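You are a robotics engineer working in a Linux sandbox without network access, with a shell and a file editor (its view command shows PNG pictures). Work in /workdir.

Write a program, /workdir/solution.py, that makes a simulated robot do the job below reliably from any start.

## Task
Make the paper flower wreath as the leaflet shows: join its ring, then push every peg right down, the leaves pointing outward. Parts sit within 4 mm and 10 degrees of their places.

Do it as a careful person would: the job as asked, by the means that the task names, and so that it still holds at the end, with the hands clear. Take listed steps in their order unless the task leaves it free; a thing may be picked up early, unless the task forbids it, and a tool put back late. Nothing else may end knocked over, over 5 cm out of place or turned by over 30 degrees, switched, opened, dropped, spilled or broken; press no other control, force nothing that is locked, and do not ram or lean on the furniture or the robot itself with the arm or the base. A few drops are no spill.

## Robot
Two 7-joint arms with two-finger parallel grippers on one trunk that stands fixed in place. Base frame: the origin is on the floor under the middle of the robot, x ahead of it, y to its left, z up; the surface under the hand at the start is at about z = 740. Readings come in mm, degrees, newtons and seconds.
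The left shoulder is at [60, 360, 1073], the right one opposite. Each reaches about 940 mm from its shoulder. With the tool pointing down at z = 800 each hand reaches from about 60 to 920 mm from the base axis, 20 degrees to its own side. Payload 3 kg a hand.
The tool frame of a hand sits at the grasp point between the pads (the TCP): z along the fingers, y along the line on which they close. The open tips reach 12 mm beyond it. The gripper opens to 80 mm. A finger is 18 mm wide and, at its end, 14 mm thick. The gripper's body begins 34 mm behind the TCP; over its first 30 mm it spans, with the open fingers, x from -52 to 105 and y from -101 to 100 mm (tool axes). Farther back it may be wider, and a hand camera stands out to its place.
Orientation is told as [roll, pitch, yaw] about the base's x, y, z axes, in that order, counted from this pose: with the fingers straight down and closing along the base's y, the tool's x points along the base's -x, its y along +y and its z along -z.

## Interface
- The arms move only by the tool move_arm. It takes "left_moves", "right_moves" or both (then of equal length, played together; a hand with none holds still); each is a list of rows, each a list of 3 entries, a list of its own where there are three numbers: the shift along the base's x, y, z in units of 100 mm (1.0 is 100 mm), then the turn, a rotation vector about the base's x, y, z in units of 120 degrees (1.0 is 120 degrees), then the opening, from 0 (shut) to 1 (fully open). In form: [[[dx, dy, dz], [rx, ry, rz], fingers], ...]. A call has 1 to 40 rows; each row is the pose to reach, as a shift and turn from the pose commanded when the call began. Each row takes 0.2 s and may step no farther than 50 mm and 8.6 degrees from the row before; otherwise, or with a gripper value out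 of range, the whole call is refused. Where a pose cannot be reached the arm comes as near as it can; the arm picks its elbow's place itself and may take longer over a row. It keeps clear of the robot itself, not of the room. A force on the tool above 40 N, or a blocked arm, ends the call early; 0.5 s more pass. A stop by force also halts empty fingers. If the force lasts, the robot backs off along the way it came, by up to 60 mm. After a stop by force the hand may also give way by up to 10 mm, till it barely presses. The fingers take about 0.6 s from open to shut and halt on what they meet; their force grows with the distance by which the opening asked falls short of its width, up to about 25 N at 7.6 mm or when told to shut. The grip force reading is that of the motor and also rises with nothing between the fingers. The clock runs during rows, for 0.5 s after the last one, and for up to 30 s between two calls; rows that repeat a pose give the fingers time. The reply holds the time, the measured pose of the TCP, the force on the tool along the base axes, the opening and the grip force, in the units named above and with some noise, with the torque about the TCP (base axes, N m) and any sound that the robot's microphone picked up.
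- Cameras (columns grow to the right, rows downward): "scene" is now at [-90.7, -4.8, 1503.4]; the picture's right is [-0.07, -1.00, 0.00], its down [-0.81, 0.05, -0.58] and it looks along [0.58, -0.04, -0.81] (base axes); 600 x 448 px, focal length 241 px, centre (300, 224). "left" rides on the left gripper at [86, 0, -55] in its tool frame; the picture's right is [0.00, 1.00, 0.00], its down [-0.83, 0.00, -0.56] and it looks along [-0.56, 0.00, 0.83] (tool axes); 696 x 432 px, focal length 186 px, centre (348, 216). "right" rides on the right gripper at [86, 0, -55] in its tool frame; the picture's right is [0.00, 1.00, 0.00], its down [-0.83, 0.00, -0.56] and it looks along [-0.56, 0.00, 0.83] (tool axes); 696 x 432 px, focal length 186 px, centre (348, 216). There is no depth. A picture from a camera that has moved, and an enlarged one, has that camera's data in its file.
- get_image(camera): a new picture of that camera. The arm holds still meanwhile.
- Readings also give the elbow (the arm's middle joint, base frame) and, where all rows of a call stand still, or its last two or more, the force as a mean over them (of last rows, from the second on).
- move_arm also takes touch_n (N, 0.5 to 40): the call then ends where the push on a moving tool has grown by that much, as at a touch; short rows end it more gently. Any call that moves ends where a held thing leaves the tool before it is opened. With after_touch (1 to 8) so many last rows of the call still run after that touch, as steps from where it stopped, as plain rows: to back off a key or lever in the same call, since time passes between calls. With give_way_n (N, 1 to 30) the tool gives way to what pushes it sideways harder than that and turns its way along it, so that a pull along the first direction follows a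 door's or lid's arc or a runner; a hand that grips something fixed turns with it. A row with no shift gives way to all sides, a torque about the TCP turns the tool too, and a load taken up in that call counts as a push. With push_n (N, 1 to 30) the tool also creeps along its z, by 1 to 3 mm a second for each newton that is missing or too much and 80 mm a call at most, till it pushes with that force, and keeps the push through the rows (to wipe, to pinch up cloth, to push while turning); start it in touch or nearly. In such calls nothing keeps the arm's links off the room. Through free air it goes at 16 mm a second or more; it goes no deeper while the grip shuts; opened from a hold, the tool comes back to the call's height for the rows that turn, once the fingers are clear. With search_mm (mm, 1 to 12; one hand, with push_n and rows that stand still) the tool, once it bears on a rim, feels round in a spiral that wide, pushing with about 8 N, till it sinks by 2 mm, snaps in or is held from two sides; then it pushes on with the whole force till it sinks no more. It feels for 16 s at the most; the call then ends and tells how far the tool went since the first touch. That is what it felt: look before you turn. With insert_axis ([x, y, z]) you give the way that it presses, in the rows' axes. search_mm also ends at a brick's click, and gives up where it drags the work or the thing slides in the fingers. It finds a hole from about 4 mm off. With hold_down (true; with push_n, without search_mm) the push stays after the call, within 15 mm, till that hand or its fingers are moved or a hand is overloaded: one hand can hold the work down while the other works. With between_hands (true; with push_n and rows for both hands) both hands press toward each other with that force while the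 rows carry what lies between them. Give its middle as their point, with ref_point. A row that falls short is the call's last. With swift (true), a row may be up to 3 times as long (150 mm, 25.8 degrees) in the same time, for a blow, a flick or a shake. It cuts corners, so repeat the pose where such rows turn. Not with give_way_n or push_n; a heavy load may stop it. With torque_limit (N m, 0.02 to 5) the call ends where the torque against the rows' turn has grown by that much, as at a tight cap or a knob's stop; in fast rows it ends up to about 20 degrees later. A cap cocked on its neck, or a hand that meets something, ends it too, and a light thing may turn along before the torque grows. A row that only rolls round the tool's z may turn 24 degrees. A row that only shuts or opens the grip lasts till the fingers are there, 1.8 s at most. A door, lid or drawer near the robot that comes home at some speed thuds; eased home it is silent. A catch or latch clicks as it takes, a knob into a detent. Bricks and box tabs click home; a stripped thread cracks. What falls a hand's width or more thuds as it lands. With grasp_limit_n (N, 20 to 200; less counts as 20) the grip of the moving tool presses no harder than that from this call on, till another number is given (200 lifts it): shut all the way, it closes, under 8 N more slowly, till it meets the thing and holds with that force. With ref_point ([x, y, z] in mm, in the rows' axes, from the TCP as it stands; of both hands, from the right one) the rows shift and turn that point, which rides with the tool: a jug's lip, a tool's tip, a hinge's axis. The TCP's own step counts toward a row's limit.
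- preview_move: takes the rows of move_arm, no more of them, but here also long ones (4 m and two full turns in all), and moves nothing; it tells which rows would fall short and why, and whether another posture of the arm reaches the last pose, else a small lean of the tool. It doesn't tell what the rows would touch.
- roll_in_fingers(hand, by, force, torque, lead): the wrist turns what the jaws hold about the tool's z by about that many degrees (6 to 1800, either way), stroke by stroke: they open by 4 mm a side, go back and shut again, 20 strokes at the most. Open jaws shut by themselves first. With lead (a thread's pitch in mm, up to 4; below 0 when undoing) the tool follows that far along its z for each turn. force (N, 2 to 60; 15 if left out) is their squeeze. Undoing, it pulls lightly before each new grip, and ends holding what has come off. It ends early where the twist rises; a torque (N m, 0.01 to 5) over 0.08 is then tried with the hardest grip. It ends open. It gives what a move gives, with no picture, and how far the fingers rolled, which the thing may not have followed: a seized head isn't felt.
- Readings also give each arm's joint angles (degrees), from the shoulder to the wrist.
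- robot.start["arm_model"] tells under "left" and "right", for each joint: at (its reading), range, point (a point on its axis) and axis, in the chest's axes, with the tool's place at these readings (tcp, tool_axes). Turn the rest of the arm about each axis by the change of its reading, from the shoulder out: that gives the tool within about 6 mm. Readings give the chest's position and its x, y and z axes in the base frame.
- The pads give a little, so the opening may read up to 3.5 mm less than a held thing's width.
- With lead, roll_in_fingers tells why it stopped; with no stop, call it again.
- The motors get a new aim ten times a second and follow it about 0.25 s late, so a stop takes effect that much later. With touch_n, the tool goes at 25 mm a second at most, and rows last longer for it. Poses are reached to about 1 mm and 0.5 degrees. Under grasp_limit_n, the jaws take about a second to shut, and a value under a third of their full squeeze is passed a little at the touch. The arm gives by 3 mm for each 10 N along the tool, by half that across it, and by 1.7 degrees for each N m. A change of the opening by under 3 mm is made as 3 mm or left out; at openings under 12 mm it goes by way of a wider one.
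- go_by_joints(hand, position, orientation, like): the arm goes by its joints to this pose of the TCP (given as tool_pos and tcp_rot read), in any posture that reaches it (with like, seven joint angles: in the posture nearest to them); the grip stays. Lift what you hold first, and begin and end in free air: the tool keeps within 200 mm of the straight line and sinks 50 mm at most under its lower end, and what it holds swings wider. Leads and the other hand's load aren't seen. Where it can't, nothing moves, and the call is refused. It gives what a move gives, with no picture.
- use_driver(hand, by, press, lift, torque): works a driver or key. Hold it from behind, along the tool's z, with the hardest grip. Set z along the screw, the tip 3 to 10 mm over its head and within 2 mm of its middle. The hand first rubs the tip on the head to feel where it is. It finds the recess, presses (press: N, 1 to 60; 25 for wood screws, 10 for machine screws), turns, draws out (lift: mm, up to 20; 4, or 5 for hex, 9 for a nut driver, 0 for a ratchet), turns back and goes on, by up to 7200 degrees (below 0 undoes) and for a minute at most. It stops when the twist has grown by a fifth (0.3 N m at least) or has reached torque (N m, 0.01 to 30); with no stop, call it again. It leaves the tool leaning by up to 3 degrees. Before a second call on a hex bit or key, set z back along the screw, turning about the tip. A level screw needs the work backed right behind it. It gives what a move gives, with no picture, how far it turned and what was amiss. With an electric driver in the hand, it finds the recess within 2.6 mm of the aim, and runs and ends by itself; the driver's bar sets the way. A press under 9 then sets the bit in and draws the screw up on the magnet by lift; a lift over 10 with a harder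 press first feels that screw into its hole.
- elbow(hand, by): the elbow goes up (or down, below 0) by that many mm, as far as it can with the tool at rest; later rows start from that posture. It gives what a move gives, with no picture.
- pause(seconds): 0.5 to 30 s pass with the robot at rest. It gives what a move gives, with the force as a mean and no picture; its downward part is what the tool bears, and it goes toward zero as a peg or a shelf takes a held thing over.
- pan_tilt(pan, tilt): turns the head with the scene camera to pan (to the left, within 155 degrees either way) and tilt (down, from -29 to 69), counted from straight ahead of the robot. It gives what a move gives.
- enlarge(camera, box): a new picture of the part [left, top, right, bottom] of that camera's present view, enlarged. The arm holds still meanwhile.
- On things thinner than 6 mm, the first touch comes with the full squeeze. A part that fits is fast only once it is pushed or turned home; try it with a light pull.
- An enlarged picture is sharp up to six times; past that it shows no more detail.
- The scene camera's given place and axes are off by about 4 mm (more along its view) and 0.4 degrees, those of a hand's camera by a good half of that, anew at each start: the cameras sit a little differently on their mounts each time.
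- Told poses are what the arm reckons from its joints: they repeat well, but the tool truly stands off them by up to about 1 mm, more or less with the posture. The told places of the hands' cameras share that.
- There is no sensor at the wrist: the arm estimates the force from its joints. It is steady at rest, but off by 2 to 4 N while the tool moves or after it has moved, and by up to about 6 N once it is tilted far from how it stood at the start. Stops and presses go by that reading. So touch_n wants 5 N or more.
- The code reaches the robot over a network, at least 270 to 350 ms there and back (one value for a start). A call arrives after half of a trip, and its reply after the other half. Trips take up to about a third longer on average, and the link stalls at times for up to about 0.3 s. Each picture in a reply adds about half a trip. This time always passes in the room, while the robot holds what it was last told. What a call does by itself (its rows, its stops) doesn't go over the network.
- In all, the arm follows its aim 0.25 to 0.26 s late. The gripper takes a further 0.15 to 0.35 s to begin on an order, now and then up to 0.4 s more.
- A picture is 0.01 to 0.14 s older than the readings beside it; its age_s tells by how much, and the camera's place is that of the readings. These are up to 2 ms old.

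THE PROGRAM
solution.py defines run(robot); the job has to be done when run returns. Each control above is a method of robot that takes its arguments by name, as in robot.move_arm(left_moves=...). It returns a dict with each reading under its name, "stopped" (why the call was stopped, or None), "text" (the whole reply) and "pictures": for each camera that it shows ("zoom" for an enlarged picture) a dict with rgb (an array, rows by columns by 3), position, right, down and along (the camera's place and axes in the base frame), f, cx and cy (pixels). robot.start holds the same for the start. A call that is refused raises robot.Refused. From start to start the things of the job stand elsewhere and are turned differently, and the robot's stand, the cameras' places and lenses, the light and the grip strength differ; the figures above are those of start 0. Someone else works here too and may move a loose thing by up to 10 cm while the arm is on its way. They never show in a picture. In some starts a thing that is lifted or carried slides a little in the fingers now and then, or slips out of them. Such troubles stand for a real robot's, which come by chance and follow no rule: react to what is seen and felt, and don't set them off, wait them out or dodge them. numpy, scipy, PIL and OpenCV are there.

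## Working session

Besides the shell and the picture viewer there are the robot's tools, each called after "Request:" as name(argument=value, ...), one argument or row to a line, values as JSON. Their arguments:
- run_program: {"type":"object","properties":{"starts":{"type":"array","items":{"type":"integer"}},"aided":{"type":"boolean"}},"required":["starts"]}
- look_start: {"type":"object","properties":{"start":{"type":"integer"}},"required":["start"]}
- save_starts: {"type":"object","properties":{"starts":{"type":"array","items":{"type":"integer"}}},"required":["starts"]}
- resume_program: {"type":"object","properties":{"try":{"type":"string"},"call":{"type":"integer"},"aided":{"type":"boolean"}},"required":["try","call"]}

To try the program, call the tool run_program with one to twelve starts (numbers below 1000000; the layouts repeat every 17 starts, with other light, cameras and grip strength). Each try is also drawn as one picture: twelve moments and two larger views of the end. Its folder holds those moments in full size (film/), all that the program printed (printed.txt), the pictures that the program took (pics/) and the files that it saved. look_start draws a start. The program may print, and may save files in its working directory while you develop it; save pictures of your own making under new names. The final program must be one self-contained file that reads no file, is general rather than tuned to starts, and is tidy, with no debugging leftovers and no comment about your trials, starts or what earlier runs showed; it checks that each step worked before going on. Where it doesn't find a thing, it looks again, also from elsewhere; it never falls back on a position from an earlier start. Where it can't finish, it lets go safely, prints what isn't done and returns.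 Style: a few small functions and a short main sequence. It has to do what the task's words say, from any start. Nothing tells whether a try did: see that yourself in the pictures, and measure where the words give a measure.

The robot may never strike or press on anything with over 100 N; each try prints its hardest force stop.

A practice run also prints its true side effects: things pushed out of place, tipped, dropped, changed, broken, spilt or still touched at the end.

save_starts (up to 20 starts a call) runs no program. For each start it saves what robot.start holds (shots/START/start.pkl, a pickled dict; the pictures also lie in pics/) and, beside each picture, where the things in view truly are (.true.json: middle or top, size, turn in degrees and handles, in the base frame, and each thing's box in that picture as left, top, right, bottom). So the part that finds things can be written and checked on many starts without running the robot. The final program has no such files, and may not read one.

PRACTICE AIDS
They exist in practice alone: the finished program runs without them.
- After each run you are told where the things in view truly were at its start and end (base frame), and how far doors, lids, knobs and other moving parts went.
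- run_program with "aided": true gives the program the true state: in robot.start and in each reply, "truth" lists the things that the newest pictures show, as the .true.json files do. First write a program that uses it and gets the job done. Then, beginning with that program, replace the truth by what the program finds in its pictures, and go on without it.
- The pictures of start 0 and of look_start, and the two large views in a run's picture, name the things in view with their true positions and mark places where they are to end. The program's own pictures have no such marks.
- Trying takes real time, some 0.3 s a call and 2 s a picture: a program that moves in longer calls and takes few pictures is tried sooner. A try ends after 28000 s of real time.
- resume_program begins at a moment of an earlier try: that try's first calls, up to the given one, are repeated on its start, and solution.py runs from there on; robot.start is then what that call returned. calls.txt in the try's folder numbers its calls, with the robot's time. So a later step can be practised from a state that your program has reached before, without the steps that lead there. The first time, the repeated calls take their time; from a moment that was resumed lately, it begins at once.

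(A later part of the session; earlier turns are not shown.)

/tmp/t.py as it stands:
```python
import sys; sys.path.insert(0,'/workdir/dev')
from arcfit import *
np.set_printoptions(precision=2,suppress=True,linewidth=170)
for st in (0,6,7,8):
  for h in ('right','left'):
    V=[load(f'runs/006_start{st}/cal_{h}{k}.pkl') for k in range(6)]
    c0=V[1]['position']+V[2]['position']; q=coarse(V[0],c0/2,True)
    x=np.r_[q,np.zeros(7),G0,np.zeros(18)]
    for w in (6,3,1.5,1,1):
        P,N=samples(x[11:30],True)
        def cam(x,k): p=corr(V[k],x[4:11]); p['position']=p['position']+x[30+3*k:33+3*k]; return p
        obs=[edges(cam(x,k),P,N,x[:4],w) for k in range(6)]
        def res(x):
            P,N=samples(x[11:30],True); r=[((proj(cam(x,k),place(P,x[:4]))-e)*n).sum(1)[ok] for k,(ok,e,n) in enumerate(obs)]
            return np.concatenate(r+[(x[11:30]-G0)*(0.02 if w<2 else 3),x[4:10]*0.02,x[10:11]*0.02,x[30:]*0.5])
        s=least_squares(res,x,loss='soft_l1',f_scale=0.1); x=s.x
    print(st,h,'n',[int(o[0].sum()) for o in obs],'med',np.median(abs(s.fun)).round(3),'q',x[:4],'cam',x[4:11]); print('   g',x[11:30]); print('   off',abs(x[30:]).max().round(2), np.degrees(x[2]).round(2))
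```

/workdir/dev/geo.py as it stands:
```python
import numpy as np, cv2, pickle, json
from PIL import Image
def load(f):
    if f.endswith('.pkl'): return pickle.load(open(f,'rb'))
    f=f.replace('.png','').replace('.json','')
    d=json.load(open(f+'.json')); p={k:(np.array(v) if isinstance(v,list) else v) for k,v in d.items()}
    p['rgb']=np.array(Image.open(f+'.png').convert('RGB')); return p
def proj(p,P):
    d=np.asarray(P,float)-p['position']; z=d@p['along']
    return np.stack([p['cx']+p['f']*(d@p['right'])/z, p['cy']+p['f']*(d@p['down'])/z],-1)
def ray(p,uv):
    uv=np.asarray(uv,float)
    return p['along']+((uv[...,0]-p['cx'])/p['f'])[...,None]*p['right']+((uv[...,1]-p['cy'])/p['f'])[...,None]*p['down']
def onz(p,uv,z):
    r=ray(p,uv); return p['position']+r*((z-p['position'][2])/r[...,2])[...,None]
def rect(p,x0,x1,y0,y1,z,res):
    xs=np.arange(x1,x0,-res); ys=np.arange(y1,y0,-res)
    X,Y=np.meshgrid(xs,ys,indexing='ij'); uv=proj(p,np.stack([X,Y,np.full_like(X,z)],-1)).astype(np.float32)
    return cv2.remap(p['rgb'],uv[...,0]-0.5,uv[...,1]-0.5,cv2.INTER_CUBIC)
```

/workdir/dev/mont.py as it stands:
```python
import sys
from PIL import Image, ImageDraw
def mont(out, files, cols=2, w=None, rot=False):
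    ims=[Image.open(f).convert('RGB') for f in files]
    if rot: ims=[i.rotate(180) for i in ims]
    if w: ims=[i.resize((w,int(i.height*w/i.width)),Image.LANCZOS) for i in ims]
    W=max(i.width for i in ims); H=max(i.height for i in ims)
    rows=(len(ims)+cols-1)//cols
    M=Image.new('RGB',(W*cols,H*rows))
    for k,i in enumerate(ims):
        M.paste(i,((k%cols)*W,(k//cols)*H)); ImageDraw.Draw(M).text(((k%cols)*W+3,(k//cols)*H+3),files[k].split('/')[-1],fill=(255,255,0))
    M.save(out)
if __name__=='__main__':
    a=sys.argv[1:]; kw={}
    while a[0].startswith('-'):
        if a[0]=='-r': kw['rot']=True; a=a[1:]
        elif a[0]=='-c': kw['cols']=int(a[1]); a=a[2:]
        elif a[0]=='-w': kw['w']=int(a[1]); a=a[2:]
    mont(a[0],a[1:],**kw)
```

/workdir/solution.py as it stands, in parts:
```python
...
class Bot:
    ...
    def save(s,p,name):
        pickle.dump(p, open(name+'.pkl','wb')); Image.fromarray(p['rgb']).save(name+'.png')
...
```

```bash
cd /workdir; cat > /tmp/t3.py <<'E'
import sys,glob; sys.path.insert(0,'/workdir/dev')
from geo import *
np.set_printoptions(precision=2,suppress=True,linewidth=200)
def tr(s): return json.load(open(glob.glob(f'shots/{s}/pics/*scene.true.json')[0]))
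for s in range(17):
    p=load(glob.glob(f'runs/00[78]_start{s}/sc_m.pkl')[0]); T=tr(s)
    T=T if isinstance(T,list) else T.get('things',T)
    if s==0: print(T[0])
    arcs=sorted(t['centre'] for t in T if t['name']=='wreath arc'); c=np.array([arcs[0][0]+131,arcs[0][1]+295])
    col=lambda x,y,z,h=8:np.median(rect(p,x-h,x+h,y-h,y+h,z,1).reshape(-1,3),0)
    a=col(c[0]+95,c[1],767); m=col(c[0],c[1]-170,749,25)
    im=p['rgb'].astype(float); mn=im.min(2); k=(mn>0.75*np.percentile(mn,99)).astype(np.uint8)
    n,l,st,_=cv2.connectedComponentsWithStats(k); i=1+st[1:,4].argmax(); w=np.median(im[l==i],0)
    cs=cv2.findContours((l==i).astype(np.uint8),cv2.RETR_EXTERNAL,cv2.CHAIN_APPROX_SIMPLE)[0][0]
    q=cv2.approxPolyDP(cv2.convexHull(cs),6,True)[:,0]; q=q[np.argsort(-q[:,1])]
    b=onz(p,q[:2]+.5,740)[:,:2]; b=b[np.argsort(b[:,1])]
    u=(b[1]-b[0])/np.linalg.norm(b[1]-b[0]); tops=[]
    for t in q[2:]:
        r=ray(p,t+.5); e=b[np.argmin([abs(proj(p,np.r_[e,740])[0]-t[0]) for e in b])]
        k=((e-p['position'][:2])@u)/(r[:2]@u); P=p['position']+k*r; tops.append([(P[:2]-e)@[u[1],-u[0]],P[2]])
    print(s,c,'arc',a,'mat',m,'w',w,'a/w',a/w,'m/w',m/w,'base',(b-c).round().ravel(),np.linalg.norm(b[1]-b[0]).round(),np.round(tops).ravel())
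E
python3 /tmp/t3.py
```

```text
{'name': 'wreath arc', 'centre': [325.0, -320.0, 758.0], 'size': [166.0, 70.0, 18.0], 'yaw': -90.0, 'tilt': 0, 'foot_top_z': [749.0, 767.0], 'box': [357, 238, 404, 257]}
0 [456. -25.] arc [148. 189.  83.] mat [ 64. 106.  89.] w [240. 244. 229.] a/w [0.62 0.77 0.36] m/w [0.27 0.43 0.39] base [ 274. -169.  248.  252.] 422.0 [ 157.  998.  151. 1001.]
1 [456. -25.] arc [126. 165.  82.] mat [53. 90. 86.] w [209. 211. 211.] a/w [0.6  0.78 0.39] m/w [0.25 0.43 0.41] base [ 216. -230.  252.  183.] 415.0 [ 153. 1009.  132. 1012.]
2 [456. 125.] arc [123. 138.  52.] mat [56. 78. 61.] w [198. 175. 151.] a/w [0.62 0.79 0.34] m/w [0.28 0.45 0.4 ] base [ 307. -260.  219.  150.] 420.0 [ 147. 1001.  142.  990.]
3 [506.  25.] arc [109. 148.  68.] mat [38. 77. 73.] w [202. 209. 210.] a/w [0.54 0.71 0.32] m/w [0.19 0.37 0.35] base [ 253. -205.  234.  215.] 420.0 [140. 993. 149. 999.]
4 [557.  26.] arc [147. 184.  86.] mat [ 67. 107.  94.] w [230. 225. 212.] a/w [0.64 0.82 0.41] m/w [0.29 0.48 0.44] base [ 271. -181.  268.  243.] 425.0 [128. 962. 127. 964.]
5 [457.  26.] arc [104. 135.  56.] mat [34. 66. 58.] w [200. 197. 191.] a/w [0.52 0.69 0.29] m/w [0.17 0.34 0.3 ] base [ 191. -120.  298.  279.] 413.0 [150. 997. 144. 994.]
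6 [656. -24.] arc [119. 147.  60.] mat [44. 77. 65.] w [204. 196. 181.] a/w [0.58 0.75 0.33] m/w [0.22 0.39 0.36] base [ 198. -133.  242.  276.] 412.0 [ 94. 967. 107. 937.]
7 [507. -24.] arc [ 87. 120.  46.] mat [24. 55. 46.] w [164. 167. 157.] a/w [0.53 0.72 0.29] m/w [0.15 0.33 0.29] base [ 234. -219.  199.  202.] 423.0 [ 146. 1005.  148.  998.]
8 [456. 125.] arc [ 89. 122.  49.] mat [28. 61. 56.] w [181. 181. 179.] a/w [0.49 0.67 0.27] m/w [0.15 0.34 0.31] base [ 195. -177.  240.  243.] 423.0 [191. 976. 155. 998.]
9 [606.  26.] arc [104. 133.  49.] mat [35. 69. 54.] w [191. 187. 168.] a/w [0.54 0.71 0.29] m/w [0.18 0.37 0.32] base [ 252. -214.  204.  199.] 415.0 [117. 950. 122. 974.]
10 [557.  26.] arc [113. 145.  64.] mat [45. 80. 70.] w [187. 188. 178.] a/w [0.6  0.77 0.36] m/w [0.24 0.43 0.39] base [ 282. -154.  243.  271.] 427.0 [125. 959. 129. 977.]
11 [506. -25.] arc [105. 133.  49.] mat [35. 67. 54.] w [199. 190. 173.] a/w [0.53 0.7  0.28] m/w [0.18 0.35 0.31] base [ 220. -179.  305.  233.] 421.0 [163. 992. 130. 971.]
12 [507. -24.] arc [133. 168.  74.] mat [62. 98. 83.] w [207. 205. 190.] a/w [0.64 0.82 0.39] m/w [0.3  0.48 0.44] base [ 261. -359.  189.   56.] 422.0 [156. 998. 143. 985.]
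13 [457. -24.] arc [127. 148.  61.] mat [51. 81. 66.] w [213. 195. 177.] a/w [0.6  0.76 0.34] m/w [0.24 0.42 0.37] base [ 220. -122.  282.  294.] 421.0 [ 124. 1012.  151.  997.]
14 [556. 126.] arc [102. 135.  56.] mat [32. 66. 59.] w [180. 179. 171.] a/w [0.57 0.75 0.33] m/w [0.18 0.37 0.35] base [ 271. -292.  245.  127.] 420.0 [131. 960. 136. 972.]
15 [507.  76.] arc [108. 135.  48.] mat [37. 68. 54.] w [208. 199. 182.] a/w [0.52 0.68 0.26] m/w [0.18 0.34 0.3 ] base [ 239. -226.  265.  195.] 421.0 [ 133. 1004.  139.  988.]
16 [556. -24.] arc [130. 161.  69.] mat [57. 92. 77.] w [210. 206. 193.] a/w [0.62 0.78 0.36] m/w [0.27 0.45 0.4 ] base [ 270. -149.  199.  265.] 421.0 [ 130.  963.  132. 1000.]
```

```bash
mkdir -p /workdir/src; cd /workdir; cat > src/a_core.py <<'E'
"""Makes the paper flower wreath: joins the ring, then sets sprigs, zinnias, marigolds and bow.

Lengths are in mm, angles in degrees, and poses are 4 x 4 matrices in the base frame.
"""
import itertools

import cv2
import numpy as np
from numpy.linalg import inv, norm
from scipy.ndimage import gaussian_filter1d, map_coordinates
from scipy.optimize import least_squares
from scipy.spatial import cKDTree
from scipy.spatial.transform import Rotation

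HANDS = ("left", "right")
SIDE = {"left": 1, "right": -1}
TABLE_Z = 740.0
ARC_THICKNESS = 18.0


class Setback(Exception):
    """A step did not work; it can be tried again after a new look."""


# ------------------------------------------------------------------ geometry

def frame(position=(0, 0, 0), turn=(0, 0, 0)):
    pose = np.eye(4)
    pose[:3, :3] = cv2.Rodrigues(np.radians(np.array(turn, float)))[0]
    pose[:3, 3] = position
    return pose


def spin(angle):
    return frame(turn=(0, 0, angle))


def lift(height):
    return frame((0, 0, height))


def carry(pose, points):
    return np.asarray(points, float) @ pose[:3, :3].T + pose[:3, 3]


def turn_of(pose):
    return Rotation.from_matrix(pose[:3, :3]).as_rotvec(degrees=True)


def heading(vector):
    return np.degrees(np.arctan2(vector[1], vector[0]))


def polar(radius, angle):
    return radius * np.array([np.cos(np.radians(angle)), np.sin(np.radians(angle))])


def wrap(angle):
    return (angle + 180) % 360 - 180


def at_height(points, z):
    points = np.asarray(points, float)
    return np.concatenate([points, np.full(points.shape[:-1] + (1,), z)], -1)


DOWN = frame(turn=(0, 180, 0))


def tool_pose(position, twist=0, lean=(0, 0)):
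    """The fingers point down, twisted about the vertical and then leant by a level turn."""
    return frame(position, (*lean, 0)) @ spin(twist) @ DOWN


def tool_coordinates(hand, pose):
    """Position, twist and lean of a tool pose, the twist within the wrist's range."""
    up = -pose[:3, 2]
    lean = polar(np.degrees(np.arccos(np.clip(up[2], -1, 1))), heading(up) + 90)
    twist = heading((frame(turn=(*-lean, 0)) @ pose @ DOWN)[:, 0])
    middle = middle_twist(hand, pose)
    return np.r_[pose[:3, 3], middle + wrap(twist - middle), lean]


def shoulder(hand):
    return np.array([60, 360 * SIDE[hand], 1073.0])


def middle_twist(hand, pose):
    return heading(carry(pose, (0, 0, -207)) - shoulder(hand)) - 45 * SIDE[hand]


# ------------------------------------------------------------------ pictures

class View:
    """A white-balanced picture with its camera's pose (axes: right, down, along)."""

    def __init__(self, picture, error=np.eye(4), white=255.0):
        self.rgb = picture["rgb"].astype(np.float32) / np.float32(white)
        self.told = np.eye(4)
        self.told[:3] = np.transpose([picture[k] for k in ("right", "down", "along", "position")])
        self.pose = self.told @ error
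        self.focal = picture["f"]
        self.centre = np.array([picture["cx"], picture["cy"]]) - 0.5

    def pixels(self, local):
        return self.centre + self.focal * local[..., :2] / np.maximum(local[..., 2:], 1)

    def project(self, points):
        return self.pixels(carry(inv(self.pose), points))

    def rays(self, pixels):
        return at_height((np.asarray(pixels) - self.centre) / self.focal, 1) @ self.pose[:3, :3].T

    def cast(self, pixels, z):
        rays, eye = self.rays(pixels), self.pose[:3, 3]
        return eye + rays * (z - eye[2]) / np.minimum(rays[..., 2:], -1e-3)

    def plan(self, image, grid):
        """The image as it lies on a grid of points."""
        return cv2.remap(image, self.project(grid).astype(np.float32), None, cv2.INTER_LINEAR)

    def greenness(self):
        return cv2.GaussianBlur(self.rgb @ np.float32([0.5, 1, -1]), (0, 0), 1)


def plan_grid(centre, half, step):
    offsets = [np.arange(-h, h + 1e-6, step) for h in np.broadcast_to(half, 2)]
    return at_height(np.stack(np.meshgrid(*offsets, indexing="ij"), -1) + centre[:2], centre[2])


def white_of(picture):
    pixels = picture["rgb"].reshape(-1, 3)
    darkest = pixels.min(1)
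    return np.median(pixels[darkest >= np.percentile(darkest, 97)], 0)


# ------------------------------------------------------------------ the robot

class Rig:
    """The robot's controls in terms of poses."""

    def __init__(self, robot):
        self.robot, self.state = robot, robot.start
        self.opening = {hand: 80.0 for hand in HANDS}
        self.lens = dict(robot.start["pictures"])
        self.mount = {hand: inv(self.pose(hand)) @ View(self.lens[hand]).told for hand in HANDS}
        self.error = {camera: np.eye(4) for camera in self.lens}
        self.white = {camera: white_of(picture) for camera, picture in self.lens.items()}

    def pose(self, hand):
        turn = Rotation.from_euler("xyz", self.state[hand + "_tcp_rot"], degrees=True)
        return frame(self.state[hand + "_tool_pos"], turn.as_rotvec(degrees=True)) @ DOWN

    def gap(self, hand):
        return self.state[hand + "_finger_gap"]

    def rows(self, hand, poses):
        now = self.pose(hand)
        return [[list((pose - now)[:3, 3] / 100), list(turn_of(pose @ inv(now)) / 120),
                 self.opening[hand] / 80] for pose in poses]

    def path(self, hand, goals, step):
        corners = [tool_coordinates(hand, pose) for pose in (self.pose(hand), *goals)]
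        for a, b in zip(corners, corners[1:]):
            count = int(max(norm((b - a)[:3]) / step, norm((b - a)[3:]) / 8)) + 1
            for c in np.linspace(a, b, count + 1)[1:]:
                yield tool_pose(c[:3], c[3], c[4:])

    def move(self, hand, *goals, step=40, opening=None, **options):
        """Goes through the goals in straight lines; tells whether it came through unstopped."""
        if opening is not None:
            self.opening[hand] = opening
        poses = list(self.path(hand, goals, step))
        for first in range(0, len(poses), 20):
            rows = self.rows(hand, poses[first:first + 20])
            self.state = self.robot.move_arm(**{hand + "_moves": rows}, **options)
            if self.state["stopped"]:
                return False
        return True

    def stay(self, hand, opening=None, count=1, **options):
        if opening is not None:
            self.opening[hand] = opening
        rows = [[[0, 0, 0], [0, 0, 0], self.opening[hand] / 80]] * count
        self.state = self.robot.move_arm(**{hand + "_moves": rows}, **options)

    def settle(self, hand, goal, within=0.2):
        for _ in range(5):
            off = inv(goal) @ self.pose(hand)
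            if norm(off[:2, 3]) < within and abs(off[2, 3]) < 1 and norm(turn_of(off)) < within:
                break
            self.move(hand, goal)

    def look(self, camera, point=None, radius=None):
        """A picture; with a point, enlarged to that radius round it."""
        if point is None:
            self.lens[camera] = self.robot.get_image(camera=camera)["pictures"][camera]
            return View(self.lens[camera], self.error[camera], self.white[camera])
        whole = View(self.lens[camera], self.error[camera])
        if camera in HANDS:
            whole.pose = self.pose(camera) @ self.mount[camera] @ self.error[camera]
        size = np.array(whole.rgb.shape[1::-1])
        depth = carry(inv(whole.pose), point)[2]
        half = size * np.clip(whole.focal * radius / depth / size[1], 1 / 12, 1 / 2)
        middle = np.clip(whole.project(point), half, size - half)
        box = [int(v) for v in (*(middle - half), *(middle + half))]
        picture = self.robot.enlarge(camera=camera, box=box)["pictures"]["zoom"]
        return View(picture, self.error[camera], self.white[camera])


E
cat > src/b_arcs.py <<'E'
# ------------------------------------------------------------------ the arcs
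# An arc's frame lies in its top face at the ring's centre, with x through the arc's middle.

MID_RADIUS = 89.4
TAB_HOLE = 134.2


def arc_outline(tab):
    """The top face's rim and holes, each a loop with the face on its left."""
    def end(angle, across, along):
        return polar(MID_RADIUS + across, angle) + polar(along, angle + 90)

    def square(middle, angle):
        return [middle + polar(5.45, angle + 45 - 90 * k) for k in range(4)]

    outer = [polar(112.4, a) for a in np.linspace(-51, 39, 9)]
    holes = [[polar(MID_RADIUS, a) + polar(4.5, -b) for b in range(0, 360, 30)] for a in (-20, 20)]
    holes.append(square(polar(MID_RADIUS, 45), 45))
    if tab:
        outer[3:7] = [(110.1, -20), (145.2, -20), (153.2, -12), (153.2, 12), (145.2, 20), (110.1, 20),
                      outer[6]]
        holes.append(square(polar(TAB_HOLE, 0), 0))
    dovetail = [end(39, *p) for p in ((7.5, 0), (13, 17.9), (-13, 17.9), (-7.5, 0))]
    inner = [polar(66.4, a) for a in np.linspace(39, -51, 7)]
    socket = [end(-51, *p) for p in ((-8, 0), (-13.67, 18.55), (13.67, 18.55), (8, 0))]
    return [np.array(loop, float) for loop in (outer + dovetail + inner + socket, *holes)]


def arc_edge_points(tab):
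    """Points along the outline with their outward normals."""
    points, normals = [], []
    for loop in arc_outline(tab):
        for a, b in zip(loop, np.roll(loop, -1, 0)):
            for point in np.linspace(a, b, max(1, int(norm(b - a) / 2.5)) + 2)[1:-1]:
                points.append(point)
                normals.append(polar(1, heading(b - a) - 90))
    return at_height(points, 0), at_height(normals, 0)


EDGE_POINTS = {tab: arc_edge_points(tab) for tab in (False, True)}


def match_arcs(view, centre, half, angles, step, tab=False, count=1):
    """The best matches (score, pose) of the arc's shape in the plane round the centre."""
    grid = plan_grid(centre, np.add(half, 90), step)
    red, green, blue = cv2.split(view.plan(view.rgb, grid))
    face = np.clip((green - blue - 3 * np.maximum(red - 0.9 * green, 0)) / 0.2 - 0.4, 0, 1)
    size, margin = int(100 / step), int(90 / step)
    scores = []
    for angle in angles:
        shape = np.zeros((2 * size + 1,) * 2, np.float32)
        loops = [carry(spin(angle), at_height(loop - (MID_RADIUS, 0), 0)) for loop in arc_outline(tab)]
        cv2.fillPoly(shape, [np.int32((loop[:, 1::-1] / step + size) * 16) for loop in loops], 1, shift=4)
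        band = cv2.dilate(shape, np.ones((int(16 / step) | 1,) * 2)) - shape
        score = cv2.filter2D(face, -1, shape / shape.sum() - 0.6 * band / band.sum())
        scores.append(score[margin:-margin, margin:-margin])
    scores, grid, found = np.array(scores), grid[margin:-margin, margin:-margin], []
    for _ in range(count):
        k, i, j = np.unravel_index(scores.argmax(), scores.shape)
        found.append((scores[k, i, j], frame(grid[i, j], (0, 0, angles[k])) @ frame((-MID_RADIUS, 0, 0))))
        scores[:, norm(grid - grid[i, j], axis=2) < 50] = -1
    return found


def find_edges(view, local, tab, width):
    """Where the green falls off near the outline of an arc at this pose in the camera's frame."""
    points, normals = EDGE_POINTS[tab]
    at = view.pixels(carry(local, points))
    along = view.pixels(carry(local, points + np.cross(normals, (0, 0, 0.1)))) - at
    across = along[:, ::-1] * (1, -1) / (norm(along, axis=1)[:, None] + 1e-9)
    scale = 10 * ((view.pixels(carry(local, points + 0.1 * normals)) - at) * across).sum(1)
    across *= np.sign(scale)[:, None]
    reach = np.clip(width * abs(scale), 3, 100)
    offsets = np.arange(-reach.max() - 3, reach.max() + 3, 0.5)
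    probes = at[:, None] + across[:, None] * offsets[:, None]
    profile = map_coordinates(view.greenness(), probes.transpose(2, 0, 1)[::-1], order=1, cval=np.nan)
    fall = np.nan_to_num(-2 * gaussian_filter1d(profile, 1.5, axis=1, order=1))
    peak = (fall * (abs(offsets) <= reach[:, None])).argmax(1).clip(1, len(offsets) - 2)
    before, top, after = (fall[np.arange(len(at)), peak + k] for k in (-1, 0, 1))
    seen = (top > 0.015) & (top > before) & (top >= after) & (before * after > 0) & (abs(scale) > 0.5)
    shift = offsets[peak] + 0.25 * (before - after) / np.minimum(before - 2 * top + after, -1e-9)
    return points[seen], (at + across * shift[:, None])[seen], (across / abs(scale[:, None]).clip(0.5))[seen]


def fit_edges(sights, stiffness, widths):
    """Fits the parameters of sights(x) = [(view, arc pose in the camera's frame, tab), ...].

    Gives them, and how many outline points then lie on an edge.
    """
    def misses(x):
        return np.concatenate([((view.pixels(carry(local, points)) - pixels) * across).sum(1)
                               for (view, local, _), (points, pixels, across) in zip(sights(x), edges)])

    x = np.zeros(len(stiffness))
    for width in widths:
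        edges = [find_edges(*sight, width) for sight in sights(x)]
        x = least_squares(lambda x: np.r_[misses(x), x * stiffness], x,
                          loss="cauchy", f_scale=0.1 * max(width, 1), max_nfev=15).x
    return x, int((abs(misses(x)) < 0.3).sum())


def nudged(pose, x):
    """An arc's pose after a small shift and turn about its middle."""
    middle = frame((MID_RADIUS, 0, 0))
    return pose @ middle @ frame(x[:3], x[3:6]) @ inv(middle)


def fit_arc(views, guess, tab=False, widths=(3, 1.5, 0.8), level=True):
    stiffness = [0.01, 0.01, 0.3] + [30 if level else 0.3] * 2 + [0.01]
    x, count = fit_edges(lambda x: [(v, inv(v.pose) @ nudged(guess, x), tab) for v in views],
                         stiffness, widths)
    return nudged(guess, x), count


def arc_middle(pose):
    return carry(pose, (MID_RADIUS, 0, 0))


def calibrate(rig, hand, hanger):
    """Finds how the hand's camera sits on its mount, and the hanger, from views all round it."""
    views, middle, turn = [], arc_middle(hanger), -SIDE[hand]
    for twist, pitch, height, ahead in ((-80, 0, 90, 30), (0, 0, 110, -20), (45, 20, 130, 0), (90, 0, 90, 30)):
        facing = frame(middle, (0, 0, twist * turn))
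        rig.move(hand, facing @ frame((ahead, 0, height), (0, pitch, 0)) @ DOWN)
        views.append(rig.look(hand, middle, 70))
    found = [match_arcs(v, middle, 25, range(-15, 16, 3), 1.5, True)[0][1] for v in views]
    guess = frame(np.mean([f[:3, 3] for f in found], 0), np.mean([turn_of(f) for f in found], 0))
    x, count = fit_edges(lambda x: [(v, inv(v.told @ frame(x[6:9], x[9:])) @ nudged(guess, x), True)
                                    for v in views],
                         [0.01, 0.01, 0.01, 30, 30, 0.01] + [0.05] * 3 + [0.3] * 3, (6, 3, 1.5, 0.8))
    rig.error[hand] = frame(x[6:9], x[9:])
    return nudged(guess, x), count


E
cat > src/z_dbg.py <<'E'
import pickle
from PIL import Image
np.set_printoptions(precision=2, suppress=True, linewidth=200)
def dump(name, view, **more):
    d = dict(vars(view)); d['rgb'] = None
    Image.fromarray(np.uint8((view.rgb * 215).clip(0, 255))).save(name + '.png')
    pickle.dump(dict(view=d, **more), open(name + '.pkl', 'wb'))
def six(T): return np.r_[T[:3, 3], turn_of(T)]
def rep(rig, hand, tag=''):
    s = rig.state
    print(tag, 't', s['t'], tool_coordinates(hand, rig.pose(hand)), 'F', s[hand + '_contact_force'], 'gap', s[hand + '_finger_gap'], s['stopped'] or '',
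          ' | '.join(l for l in s['text'].split('\n') if l and not l.startswith(('left_', 'right_', 't:', 'chest', 'head', 'left joints', 'right joints'))))
E
cat > src/exp1.py <<'E'
def run(robot):
    rig = Rig(robot)
    rig.move('left', tool_pose((380, 360, 1220))); rig.move('right', tool_pose((380, -330, 1220)))
    rig.state = robot.pan_tilt(pan=0, tilt=50)
    rig.look('scene')
    v = rig.look('scene', (560, -100, 767), 300)
    sc, hanger = match_arcs(v, (640, 50, 767), (200, 200), range(-15, 16, 5), 2.5, True)[0]
    arcs = match_arcs(v, (500, -250, 767), (250, 150), range(-15, 16, 5), 2.5, False, 3)
    print('scene', sc, six(hanger), [(round(s, 2), six(a)) for s, a in arcs])
    h = 'right'
    hanger, n = calibrate(rig, h, hanger); print('cal', n, six(hanger), six(rig.error[h]))
    pickle.dump((hanger, rig.error, rig.white, arcs), open('cal.pkl', 'wb'))
    GR = spin(-6) @ tool_pose((MID_RADIUS, 0, -1), 90)
    for k in (1, 2, 3):
        T = lift(25) @ hanger @ spin(90 * k) @ GR
        print(k, tool_coordinates(h, T))
    T = lift(60) @ hanger @ spin(180) @ GR
    rig.move(h, lift(60) @ hanger @ spin(90) @ GR); rep(rig, h, 'pv0'); print(rig.state['right_joint angles'], rig.state['right_elbow'])
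    print(robot.preview_move(right_moves=rig.rows(h, [lift(60) @ hanger @ spin(a) @ GR for a in (120, 150, 165, 180)]))['text'])
    arc = sorted([a for s, a in arcs], key=lambda a: -a[0, 3])[0]
    rig.move(h, lift(60) @ arc @ GR, opening=58)
    v = rig.look(h, arc_middle(arc), 90)
    sc, arc = match_arcs(v, np.r_[arc_middle(arc)[:2], hanger[2, 3]], 25, range(-15, 16, 3), 1.5)[0]
    arc, n = fit_arc([v], arc); print('arc', sc, n, six(arc)); dump('loose', v, arc=arc)
    rig.move(h, lift(25) @ arc @ GR, arc @ GR, step=15); rep(rig, h, 'down')
    rig.stay(h, 0, grasp_limit_n=200); rep(rig, h, 'grip')
    held = inv(rig.pose(h)) @ arc
    rig.move(h, lift(45) @ rig.pose(h), lift(45) @ hanger @ frame((-40, 0, 0)) @ spin(90) @ GR, step=30); rep(rig, h, 'over')
    v = rig.look(h, carry(rig.pose(h) @ held, (*polar(89, -35), 0)), 50)
    a, n = fit_arc([v], rig.pose(h) @ held, level=False); dump('held', v, arc=a)
    h2 = inv(v.told @ inv(rig.mount[h])) @ a; print('held', n, six(inv(held) @ h2)); held = inv(rig.pose(h)) @ a
    goal = hanger @ spin(90)
    rig.move(h, lift(24) @ goal @ frame((0, 22, 0)) @ inv(held)); rep(rig, h, 'hover')
    v = rig.look(h, carry(hanger, (*polar(89, 45), 0)), 45)
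    a, n = fit_arc([v], rig.pose(h) @ held, level=False, widths=(1.5, .8)); m, n2 = fit_arc([v], hanger, True, widths=(1.5, .8)); dump('hover', v, arc=a, mate=m)
    print('held', n, six(inv(rig.pose(h) @ held) @ a), 'mate', n2, six(inv(hanger) @ m))
    held = inv(rig.pose(h)) @ a; goal = m @ spin(90) @ inv(held)
    rig.move(h, lift(21) @ goal); rig.settle(h, lift(21) @ goal); rep(rig, h, 'above'); print(tool_coordinates(h, goal))
    dump('above', rig.look(h, carry(hanger, (*polar(89, 45), 0)), 30))
    for z in (16, 10, 4, 1, -1, -3):
        ok = rig.move(h, lift(z) @ goal, step=3, touch_n=10); rep(rig, h, z)
        if not ok: break
    dump('in', rig.look(h, carry(hanger, (*polar(89, 45), 0)), 30))
    rig.stay(h, 58); rig.move(h, lift(50) @ rig.pose(h))
    v = rig.look(h, carry(hanger, (*polar(89, 45), 0)), 70); dump('after', v)
    a, n = fit_arc([v], hanger @ spin(90)); m, n2 = fit_arc([v], hanger, True); print('after', n, n2, six(inv(hanger) @ m), six(inv(m @ spin(90)) @ a))
E
cat > mk.sh <<'E'
#!/bin/bash
# usage: ./mk.sh [exp file]
cd /workdir; cat src/[a-y]_*.py > solution.py; if [ -n "$1" ]; then cat src/z_dbg.py src/$1.py >> solution.py; fi
python3 -c "import solution" && wc -l solution.py
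E
chmod +x mk.sh; ./mk.sh exp1
python3 - <<'E'
import sys; sys.path.insert(0,'/workdir'); sys.path.insert(0,'/workdir/dev')
from solution import *
import pickle,glob,time
for s in (0,2,6,7,8):
    p=pickle.load(open(f'runs/007_start{s}/sc_r.pkl','rb')); w=white_of(pickle.load(open(f'runs/007_start{s}/sc.pkl','rb')))
    v=View(p,white=w); t=time.time()
    print(s,w,[(round(float(a),2),six(b)[[0,1,5]]) for a,b in match_arcs(v,(500,-250,767),(250,150),range(-15,16,5),2.5,False,4)],time.time()-t)
E
```

```text
402 solution.py
0 [255. 255. 255.] [(0.88, array([ 318.1, -310. ,    0. ])), (0.87, array([ 393.1, -310. ,    0. ])), (0.86, array([ 243.1, -310. ,    0. ])), (0.4, array([ 391.15, -336.86,  -15.  ]))] 0.025695323944091797
2 [223. 201. 184.] [(0.94, array([ 320.6, -170. ,    0. ])), (0.93, array([ 245.6, -170. ,    0. ])), (0.9, array([ 395.6, -170. ,    0. ])), (0.41, array([ 391.15, -196.86,  -15.  ]))] 0.024588346481323242
6 [198. 193. 187.] [(0.86, array([ 445.6, -310. ,    0. ])), (0.86, array([ 593.1, -310. ,    0. ])), (0.85, array([ 518.1, -310. ,    0. ])), (0.41, array([ 586.15, -336.86,  -15.  ]))] 0.024229049682617188
7 [183. 189. 187.] [(0.92, array([ 375.6, -315. ,    0. ])), (0.91, array([ 450.6, -315. ,    0. ])), (0.85, array([ 300.6, -315. ,    0. ])), (0.4, array([ 371.15, -341.86,  -15.  ]))] 0.02380537986755371
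8 [189. 192. 197.] [(0.91, array([ 320.6, -152.5,    0. ])), (0.87, array([ 410.6, -185. ,    0. ])), (0.87, array([ 245.6, -152.5,    0. ])), (0.4, array([ 318.65, -179.36,  -15.  ]))] 0.023430347442626953
```

Request:
run_program(
  starts=[0],
)

```text
start 0: the program ran to its end; ended at 53 s after 37 calls; force stops 0; side effects: none; picture: runs/009_start0/film.png
truly, at the start (base frame, mm): wreath arc middle [325.0, -320.0, 758.0], turned -90.0 degrees; wreath arc middle [400.0, -320.0, 758.0], turned -90.0 degrees; wreath arc middle [475.0, -320.0, 758.0], turned -90.0 degrees; leaf sprig middle [571.0, 356.0, 764.0], turned 101.0 degrees; leaf sprig middle [660.0, 307.0, 749.0], turned 176.0 degrees; leaf sprig middle [621.0, -183.0, 754.0], turned -25.0 degrees; leaf sprig middle [580.0, -438.0, 754.0], turned -175.0 degrees; paper zinnia middle [325.0, 340.0, 772.0], turned -90.0 degrees; paper marigold middle [325.0, 262.0, 772.0], turned -90.0 degrees; paper zinnia middle [403.0, 340.0, 772.0], turned -90.0 degrees; paper marigold middle [325.0, 184.0, 772.0], turned -90.0 degrees; paper zinnia middle [403.0, 184.0, 772.0], turned -90.0 degrees; paper marigold middle [403.0, 262.0, 772.0], turned -90.0 degrees; paper zinnia middle [481.0, 262.0, 772.0], turned -90.0 degrees; paper marigold middle [300.0, 71.0, 771.0], turned -49.0 degrees; ribbon bow middle [487.0, 381.0, 766.0], turned -107.0 degrees
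truly, at the end (base frame, mm): wreath arc middle [325.0, -320.0, 758.0], turned -90.0 degrees; wreath arc middle [400.0, -320.0, 758.0], turned -90.0 degrees; wreath arc middle [460.0, 53.0, 769.0], turned 0.0 degrees; leaf sprig middle [571.0, 356.0, 764.0], turned 101.0 degrees; leaf sprig middle [660.0, 307.0, 749.0], turned 176.0 degrees; leaf sprig middle [621.0, -183.0, 754.0], turned -25.0 degrees; leaf sprig middle [580.0, -438.0, 754.0], turned -175.0 degrees; paper zinnia middle [325.0, 340.0, 772.0], turned -90.0 degrees; paper marigold middle [325.0, 262.0, 772.0], turned -90.0 degrees; paper zinnia middle [403.0, 340.0, 772.0], turned -90.0 degrees; paper marigold middle [325.0, 184.0, 772.0], turned -90.0 degrees; paper zinnia middle [403.0, 184.0, 772.0], turned -90.0 degrees; paper marigold middle [403.0, 262.0, 772.0], turned -90.0 degrees; paper zinnia middle [481.0, 262.0, 772.0], turned -90.0 degrees; paper marigold middle [300.0, 71.0, 771.0], turned -49.0 degrees; ribbon bow middle [487.0, 381.0, 766.0], turned -107.0 degrees
scene 0.8388204 [450.6 -20.  767.    0.    0.    0. ] [(np.float32(0.88), array([ 318.1, -310. ,  767. ,    0. ,    0. ,    0. ])), (np.float32(0.87), array([ 393.1, -310. ,  767. ,    0. ,    0. ,    0. ])), (np.float32(0.86), array([ 243.1, -310. ,  767. ,    0. ,    0. ,    0. ]))]
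cal 827 [456.09 -25.59 769.37  -0.     0.18   0.24] [ 0.37  1.53 -3.91  0.22 -0.04 -0.07]
1 [465.06  63.36 793.34 174.24  -0.     0.18]
2 [367.14 -16.62 793.64 264.24  -0.     0.18]
3 [ 447.11 -114.54  793.39   -5.76   -0.      0.18]
pv0 t 23.1 [464.8   62.9  827.7  174.2   -0.15   0.52] F [-2.3, -0.3, 1.7] gap 79.9  
[-0.4, 40.7, 47.4, 116.3, -44.2, 43.3, -99.6] [309.0, -300.9, 1276.0]
every row is in reach
arc 0.91310793 193 [ 399.09 -315.43  768.61   -0.      0.      0.18]
down t 29.2 [ 488.4  -324.2   768.     84.1    -0.41   -0.06] F [-2.0, 0.0, -0.4] gap 58.1  
grip t 31.1 [ 488.7  -324.2   767.5    84.1    -0.01   -0.1 ] F [-1.1, 0.4, 0.1] gap 46.2  
over t 35.3 [423.9   63.7  813.4  174.2    0.3   -0.03] F [-1.8, 0.5, 0.6] gap 46.2  
held 161 [ 1.36  0.79 -0.14 -0.11  0.03 -0.06]
hover t 37.1 [442.9   63.   792.1  174.6   -0.25   0.53] F [-1.2, -0.9, -0.3] gap 46.2  
held 52 [ 0.24  0.26  0.15 -0.15 -0.14  0.25] mate 72 [-0.19  0.62 -0.11  0.   -0.   -0.11]
above t 44.1 [464.3   64.2  789.2  174.     0.14   0.39] F [-1.8, -0.7, -0.1] gap 46.2  
[464.54  63.94 767.87 173.93  -0.06   0.42]
16 t 46.0 [464.4   64.   785.1  173.7   -0.29   0.13] F [-1.4, -0.8, 1.8] gap 46.2  
10 t 47.5 [464.1   64.1  777.9  173.8   -0.46   0.35] F [-2.7, -0.4, 3.2] gap 46.6  
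4 t 49.2 [464.3   64.3  777.2  173.8   -0.05   0.51] F [-0.8, -0.1, 1.4] gap 46.6 stopped in row 3 (right hand): the force on the tool changed by as much as was asked; the commanded pose now lies on the row's line, as far along as the tool got stopped in row 3 (right hand): the force on the tool changed by as much as was asked; the commanded pose now lies on the row's line, as far along as the tool got
after 14 98 [ 0.15  0.32 -0.07 -0.   -0.    0.01] [-1.09 -1.08  2.65  0.   -0.    0.62]
```

```bash
cd /workdir/runs/009_start0; python3 ../../dev/mont.py -c 2 /tmp/a.png loose.png held.png hover.png above.png in.png after.png
```

```text
(no output)
```

View /tmp/a.png

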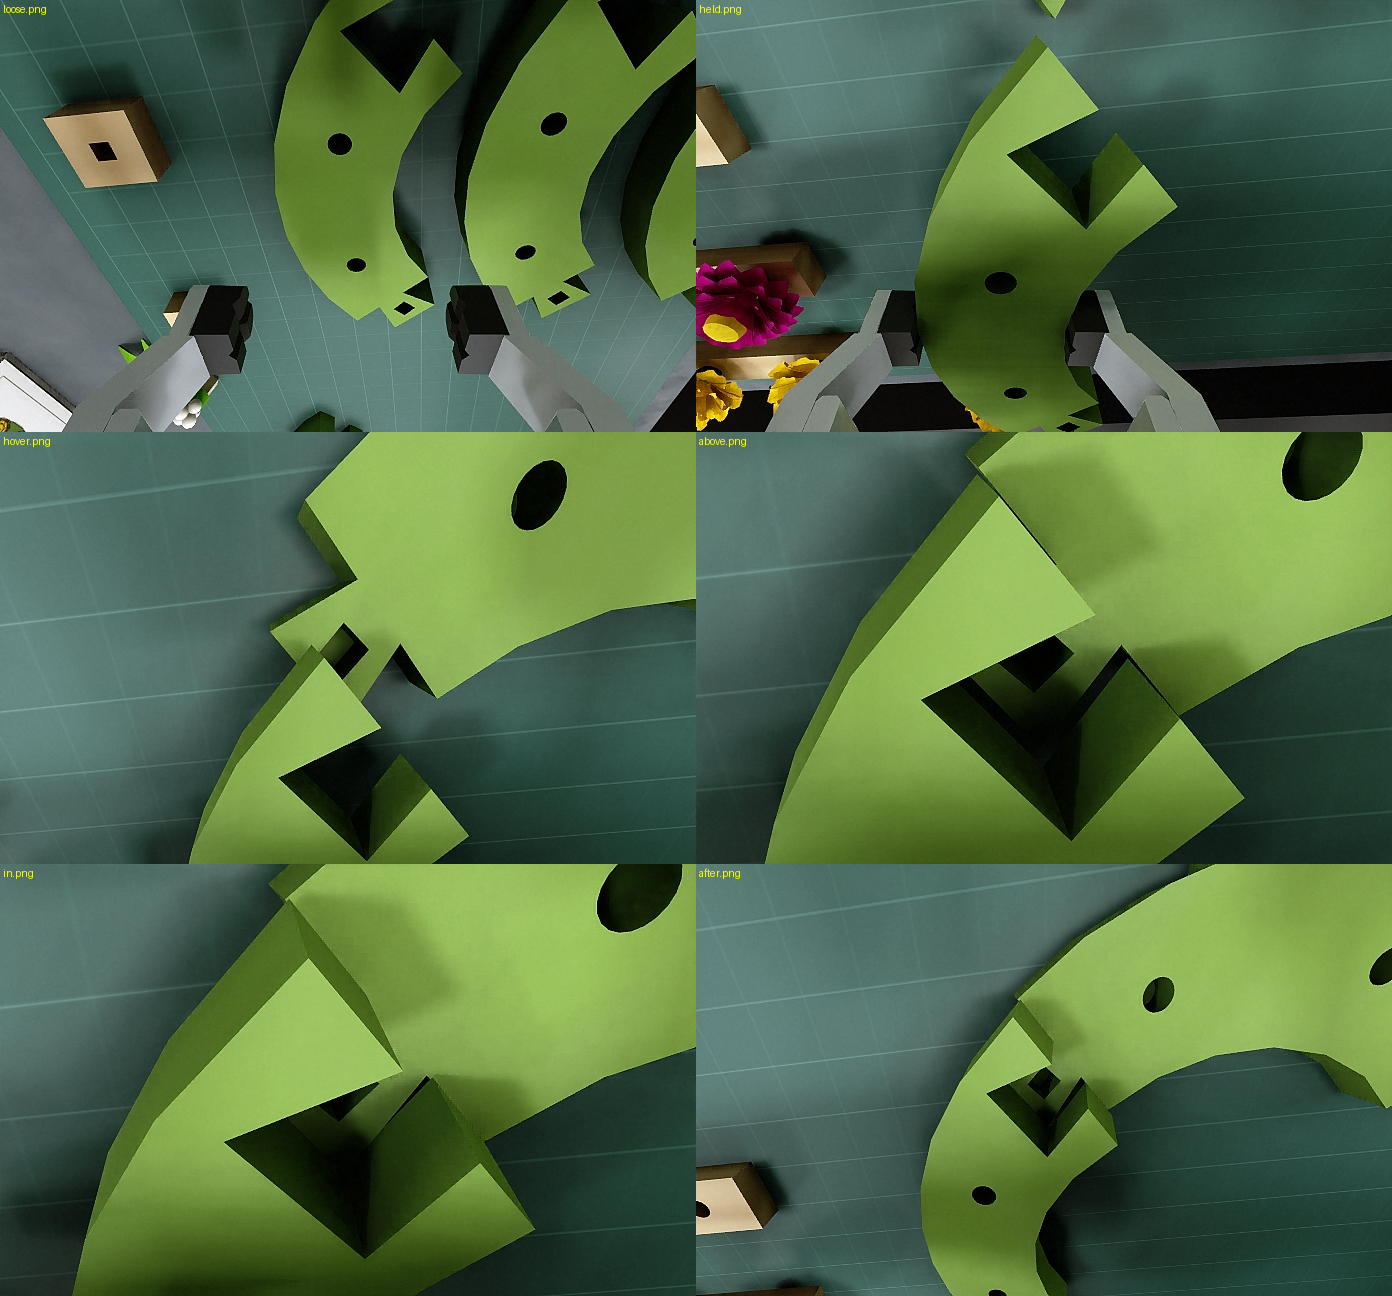

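```bash
cd /workdir; cat > dev/ld.py <<'E'
import sys; sys.path.insert(0,'/workdir')
import glob as _g
for _f in sorted(_g.glob('/workdir/src/[a-y]_*.py'))+['/workdir/src/z_dbg.py']: exec(compile(open(_f).read(),_f,'exec'))
def undump(name):
    d=pickle.load(open(name+'.pkl','rb')); v=View.__new__(View); vars(v).update(d.pop('view'))
    v.rgb=np.float32(Image.open(name+'.png'))/215; return v,d
def draw_arcs(v,poses,out,tabs=None,dz=(0,)):
    im=np.uint8((v.rgb*215).clip(0,255)).copy(); im=cv2.resize(im,None,fx=2,fy=2)
    for k,T in enumerate(poses):
        for z in dz:
            for l in arc_outline(bool(tabs and tabs[k])): cv2.polylines(im,[np.int32((v.project(carry(T,at_height(l,z)))*2+.5)*16)],True,[(255,0,0),(0,0,255),(255,255,0),(255,0,255)][k%4],1,cv2.LINE_AA,4)
    Image.fromarray(im).save(out)
E
cat > /tmp/t4.py <<'E'
exec(open('/workdir/dev/ld.py').read())
v,d=undump('runs/009_start0/hover'); a0,m0=d['arc'],d['mate']
va,_=undump('runs/009_start0/above')
a=va.pose@inv(v.pose)@a0
for lev in (1,):
    a,n=fit_arc([va],a,level=False,widths=(.8,.5)); m,n2=fit_arc([va],m0,True,widths=(.8,.5))
    J=frame((*polar(89.4,42),-18),(0,0,39))
    print(n,n2,six(inv(m@J)@a@spin(-90)@J), six(inv(m0)@m))
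draw_arcs(va,[a,m],'/tmp/a.png',[0,1],(0,-18))
E
python3 /tmp/t4.py
cat > /tmp/t5.py <<'E'
exec(open('/tmp/t.py').read().replace("(0,6,7,8)","(0,8)").replace("print(st,h,'n'","(st,h,'n'").replace("print('   off'","('   off'"))
E
python3 /tmp/t5.py; echo "Ro,Ri,nk,tp,L,mo,ba,D,rh,ah,hr,sq,sd,tw,tl,tr,gap,cm,o"
```

```text
55 46 [ 0.09  0.58 21.4   0.17 -0.04  0.15] [-0.15  0.21 -0.12  0.   -0.   -0.08]
   g [112.66  66.63   7.53  13.03  17.93   8.    13.72  18.64  89.63  20.04   4.5    3.83   0.11  20.04 153.49 134.53   0.02  89.66  -6.03]
   g [112.54  66.57   7.55  13.01  17.84   7.99  13.67  18.61  89.54  20.03   4.48   3.81   0.09  20.01 153.33 134.37   0.06  89.57  -6.02]
   g [112.41  66.39   7.63  13.05  17.88   7.91  13.57  18.47  89.38  20.04   4.38   3.73   0.12  20.04 153.12 134.12  -0.04  89.42  -6.01]
   g [112.39  66.4    7.61  13.04  17.86   7.95  13.57  18.47  89.37  20.04   4.4    3.75   0.14  20.03 153.17 134.16  -0.01  89.41  -5.99]
Ro,Ri,nk,tp,L,mo,ba,D,rh,ah,hr,sq,sd,tw,tl,tr,gap,cm,o
```

View /tmp/a.png

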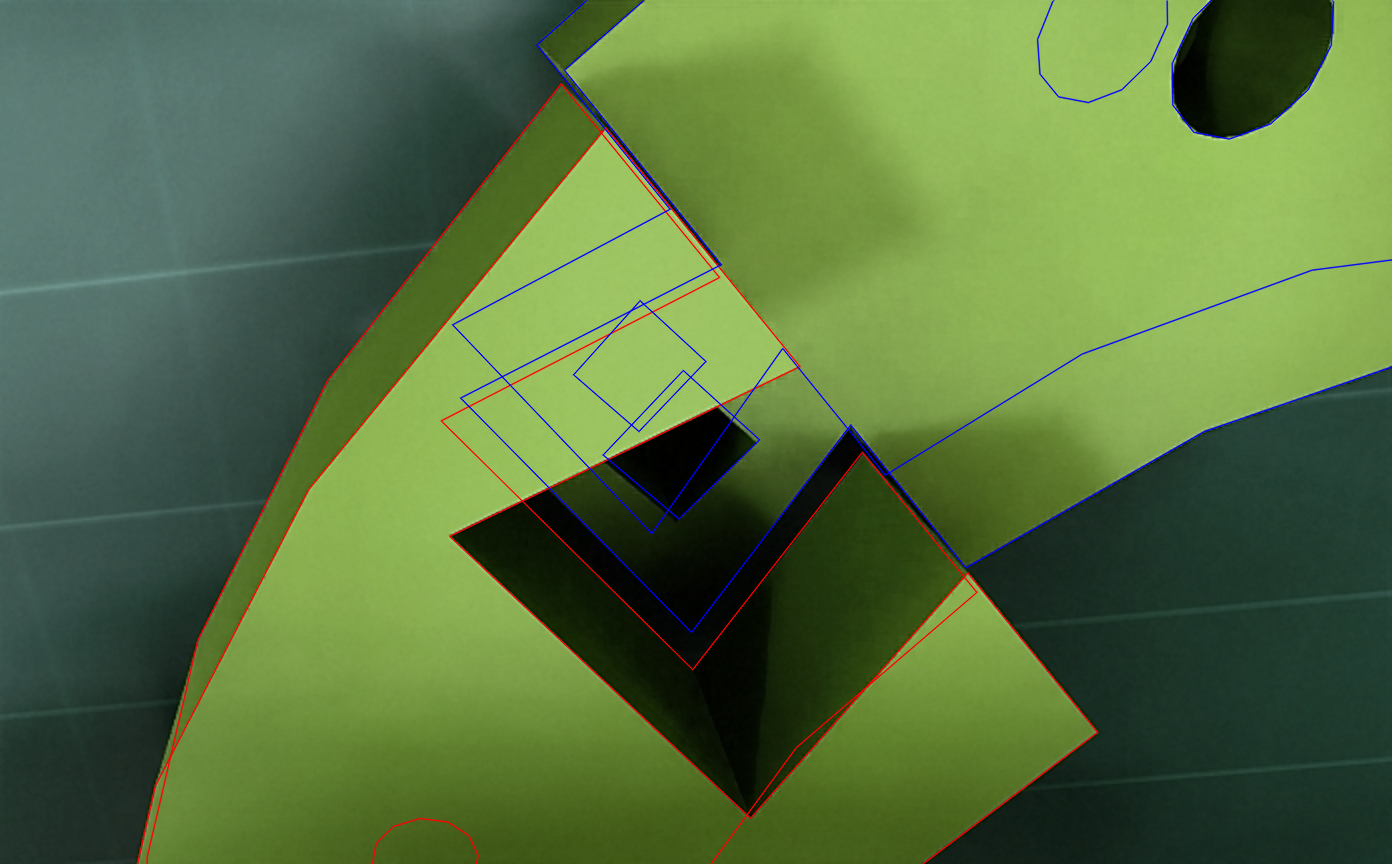

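```bash
cd /workdir; cat > /tmp/t6.py <<'E'
exec(open('/workdir/dev/ld.py').read())
v,d=undump('runs/009_start0/loose'); a=d['arc']
x,n=fit_edges(lambda x:[(v,inv(v.pose)@nudged(a,x)@frame((-k*(75+x[6]),k*x[7],0)),False) for k in (0,1,2)],[.001]*8,(3,1.5,.8,.5))
print(x,n)
E
python3 /tmp/t6.py
cat > src/exp1.py <<'E'
def run(robot):
    rig = Rig(robot)
    rig.move('left', tool_pose((380, 360, 1220))); rig.move('right', tool_pose((380, -330, 1220)))
    rig.state = robot.pan_tilt(pan=0, tilt=50)
    rig.look('scene')
    v = rig.look('scene', (560, -100, 767), 300)
    sc, hanger = match_arcs(v, (640, 50, 767), (200, 200), range(-15, 16, 5), 2.5, True)[0]
    arcs = match_arcs(v, (500, -250, 767), (250, 150), range(-15, 16, 5), 2.5, False, 3)
    h = 'right'
    hanger, n = calibrate(rig, h, hanger); print('cal', n, six(hanger), six(rig.error[h]))
    arcs = sorted([a for s, a in arcs], key=lambda a: a[0, 3]); mate = hanger
    J = frame((*polar(89.4, 45), 0), (0, 0, 39))
    for k in (1, 2, 3):
        GR = spin(-44) @ tool_pose((MID_RADIUS, 5, -1), 90) if k < 3 else spin(-6) @ tool_pose((MID_RADIUS, 0, -1), 90)
        arc = arcs[k - 1]
        rig.move(h, lift(60) @ arc @ spin(-6) @ tool_pose((MID_RADIUS, 0, -1), 90), opening=54)
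        v = rig.look(h, arc_middle(arc), 90)
        sc, arc = match_arcs(v, np.r_[arc_middle(arc)[:2], hanger[2, 3]], 25, range(-15, 16, 3), 1.5)[0]
        arc, n = fit_arc([v], arc); print('arc', sc, n, six(arc))
        rig.move(h, lift(25) @ arc @ GR, arc @ GR, step=15)
        rig.stay(h, 0, grasp_limit_n=200); rep(rig, h, 'grip')
        held = inv(rig.pose(h)) @ arc
        goal = mate @ spin(90)
        rig.move(h, lift(45) @ rig.pose(h), lift(30) @ goal @ frame((0, 30, 0)) @ GR, step=30); rep(rig, h, 'over')
        v = rig.look(h, carry(rig.pose(h) @ held, (*polar(89, -40), 0)), 55)
        a, n = fit_arc([v], rig.pose(h) @ held, level=False); m, n2 = fit_arc([v], mate, k == 1, widths=(2, 1, .6)); dump(f'hover{k}', v, arc=a, mate=m)
        print('held', n, six(inv(rig.pose(h) @ held) @ a), 'mate', n2, six(inv(mate) @ m))
        held = inv(rig.pose(h)) @ a; goal = m @ J @ frame((0, .4, 0)) @ inv(J) @ spin(90) @ inv(held)
        print('goal', tool_coordinates(h, goal))
        for z in (26, 23, 21, 19.5): rig.move(h, lift(z) @ goal); rep(rig, h, z)
        dump(f'above{k}', rig.look(h, carry(m @ J, (0, 0, 0)), 30))
        rig.stay(h, count=10, push_n=10, search_mm=3); rep(rig, h, 'search')
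        dump(f'in{k}', rig.look(h, carry(m @ J, (0, 0, 0)), 30))
        rig.stay(h, 54); rig.move(h, lift(60) @ m @ spin(90) @ spin(-20) @ tool_pose((MID_RADIUS, 0, -1), 90))
        v = rig.look(h, carry(m @ J, (0, 0, 0)), 110); dump(f'after{k}', v)
        a, n = fit_arc([v], m @ spin(90)); m, n2 = fit_arc([v], m, k == 1); print('after', n, n2, six(inv(hanger) @ m), six(inv(m @ J) @ a @ spin(-90) @ J))
        if n < 60: break
        mate = a
E
./mk.sh exp1
```

```text
[-0.01 -0.07  0.18 -0.16 -0.05 -0.03 -0.21 -0.01] 404
394 solution.py
```

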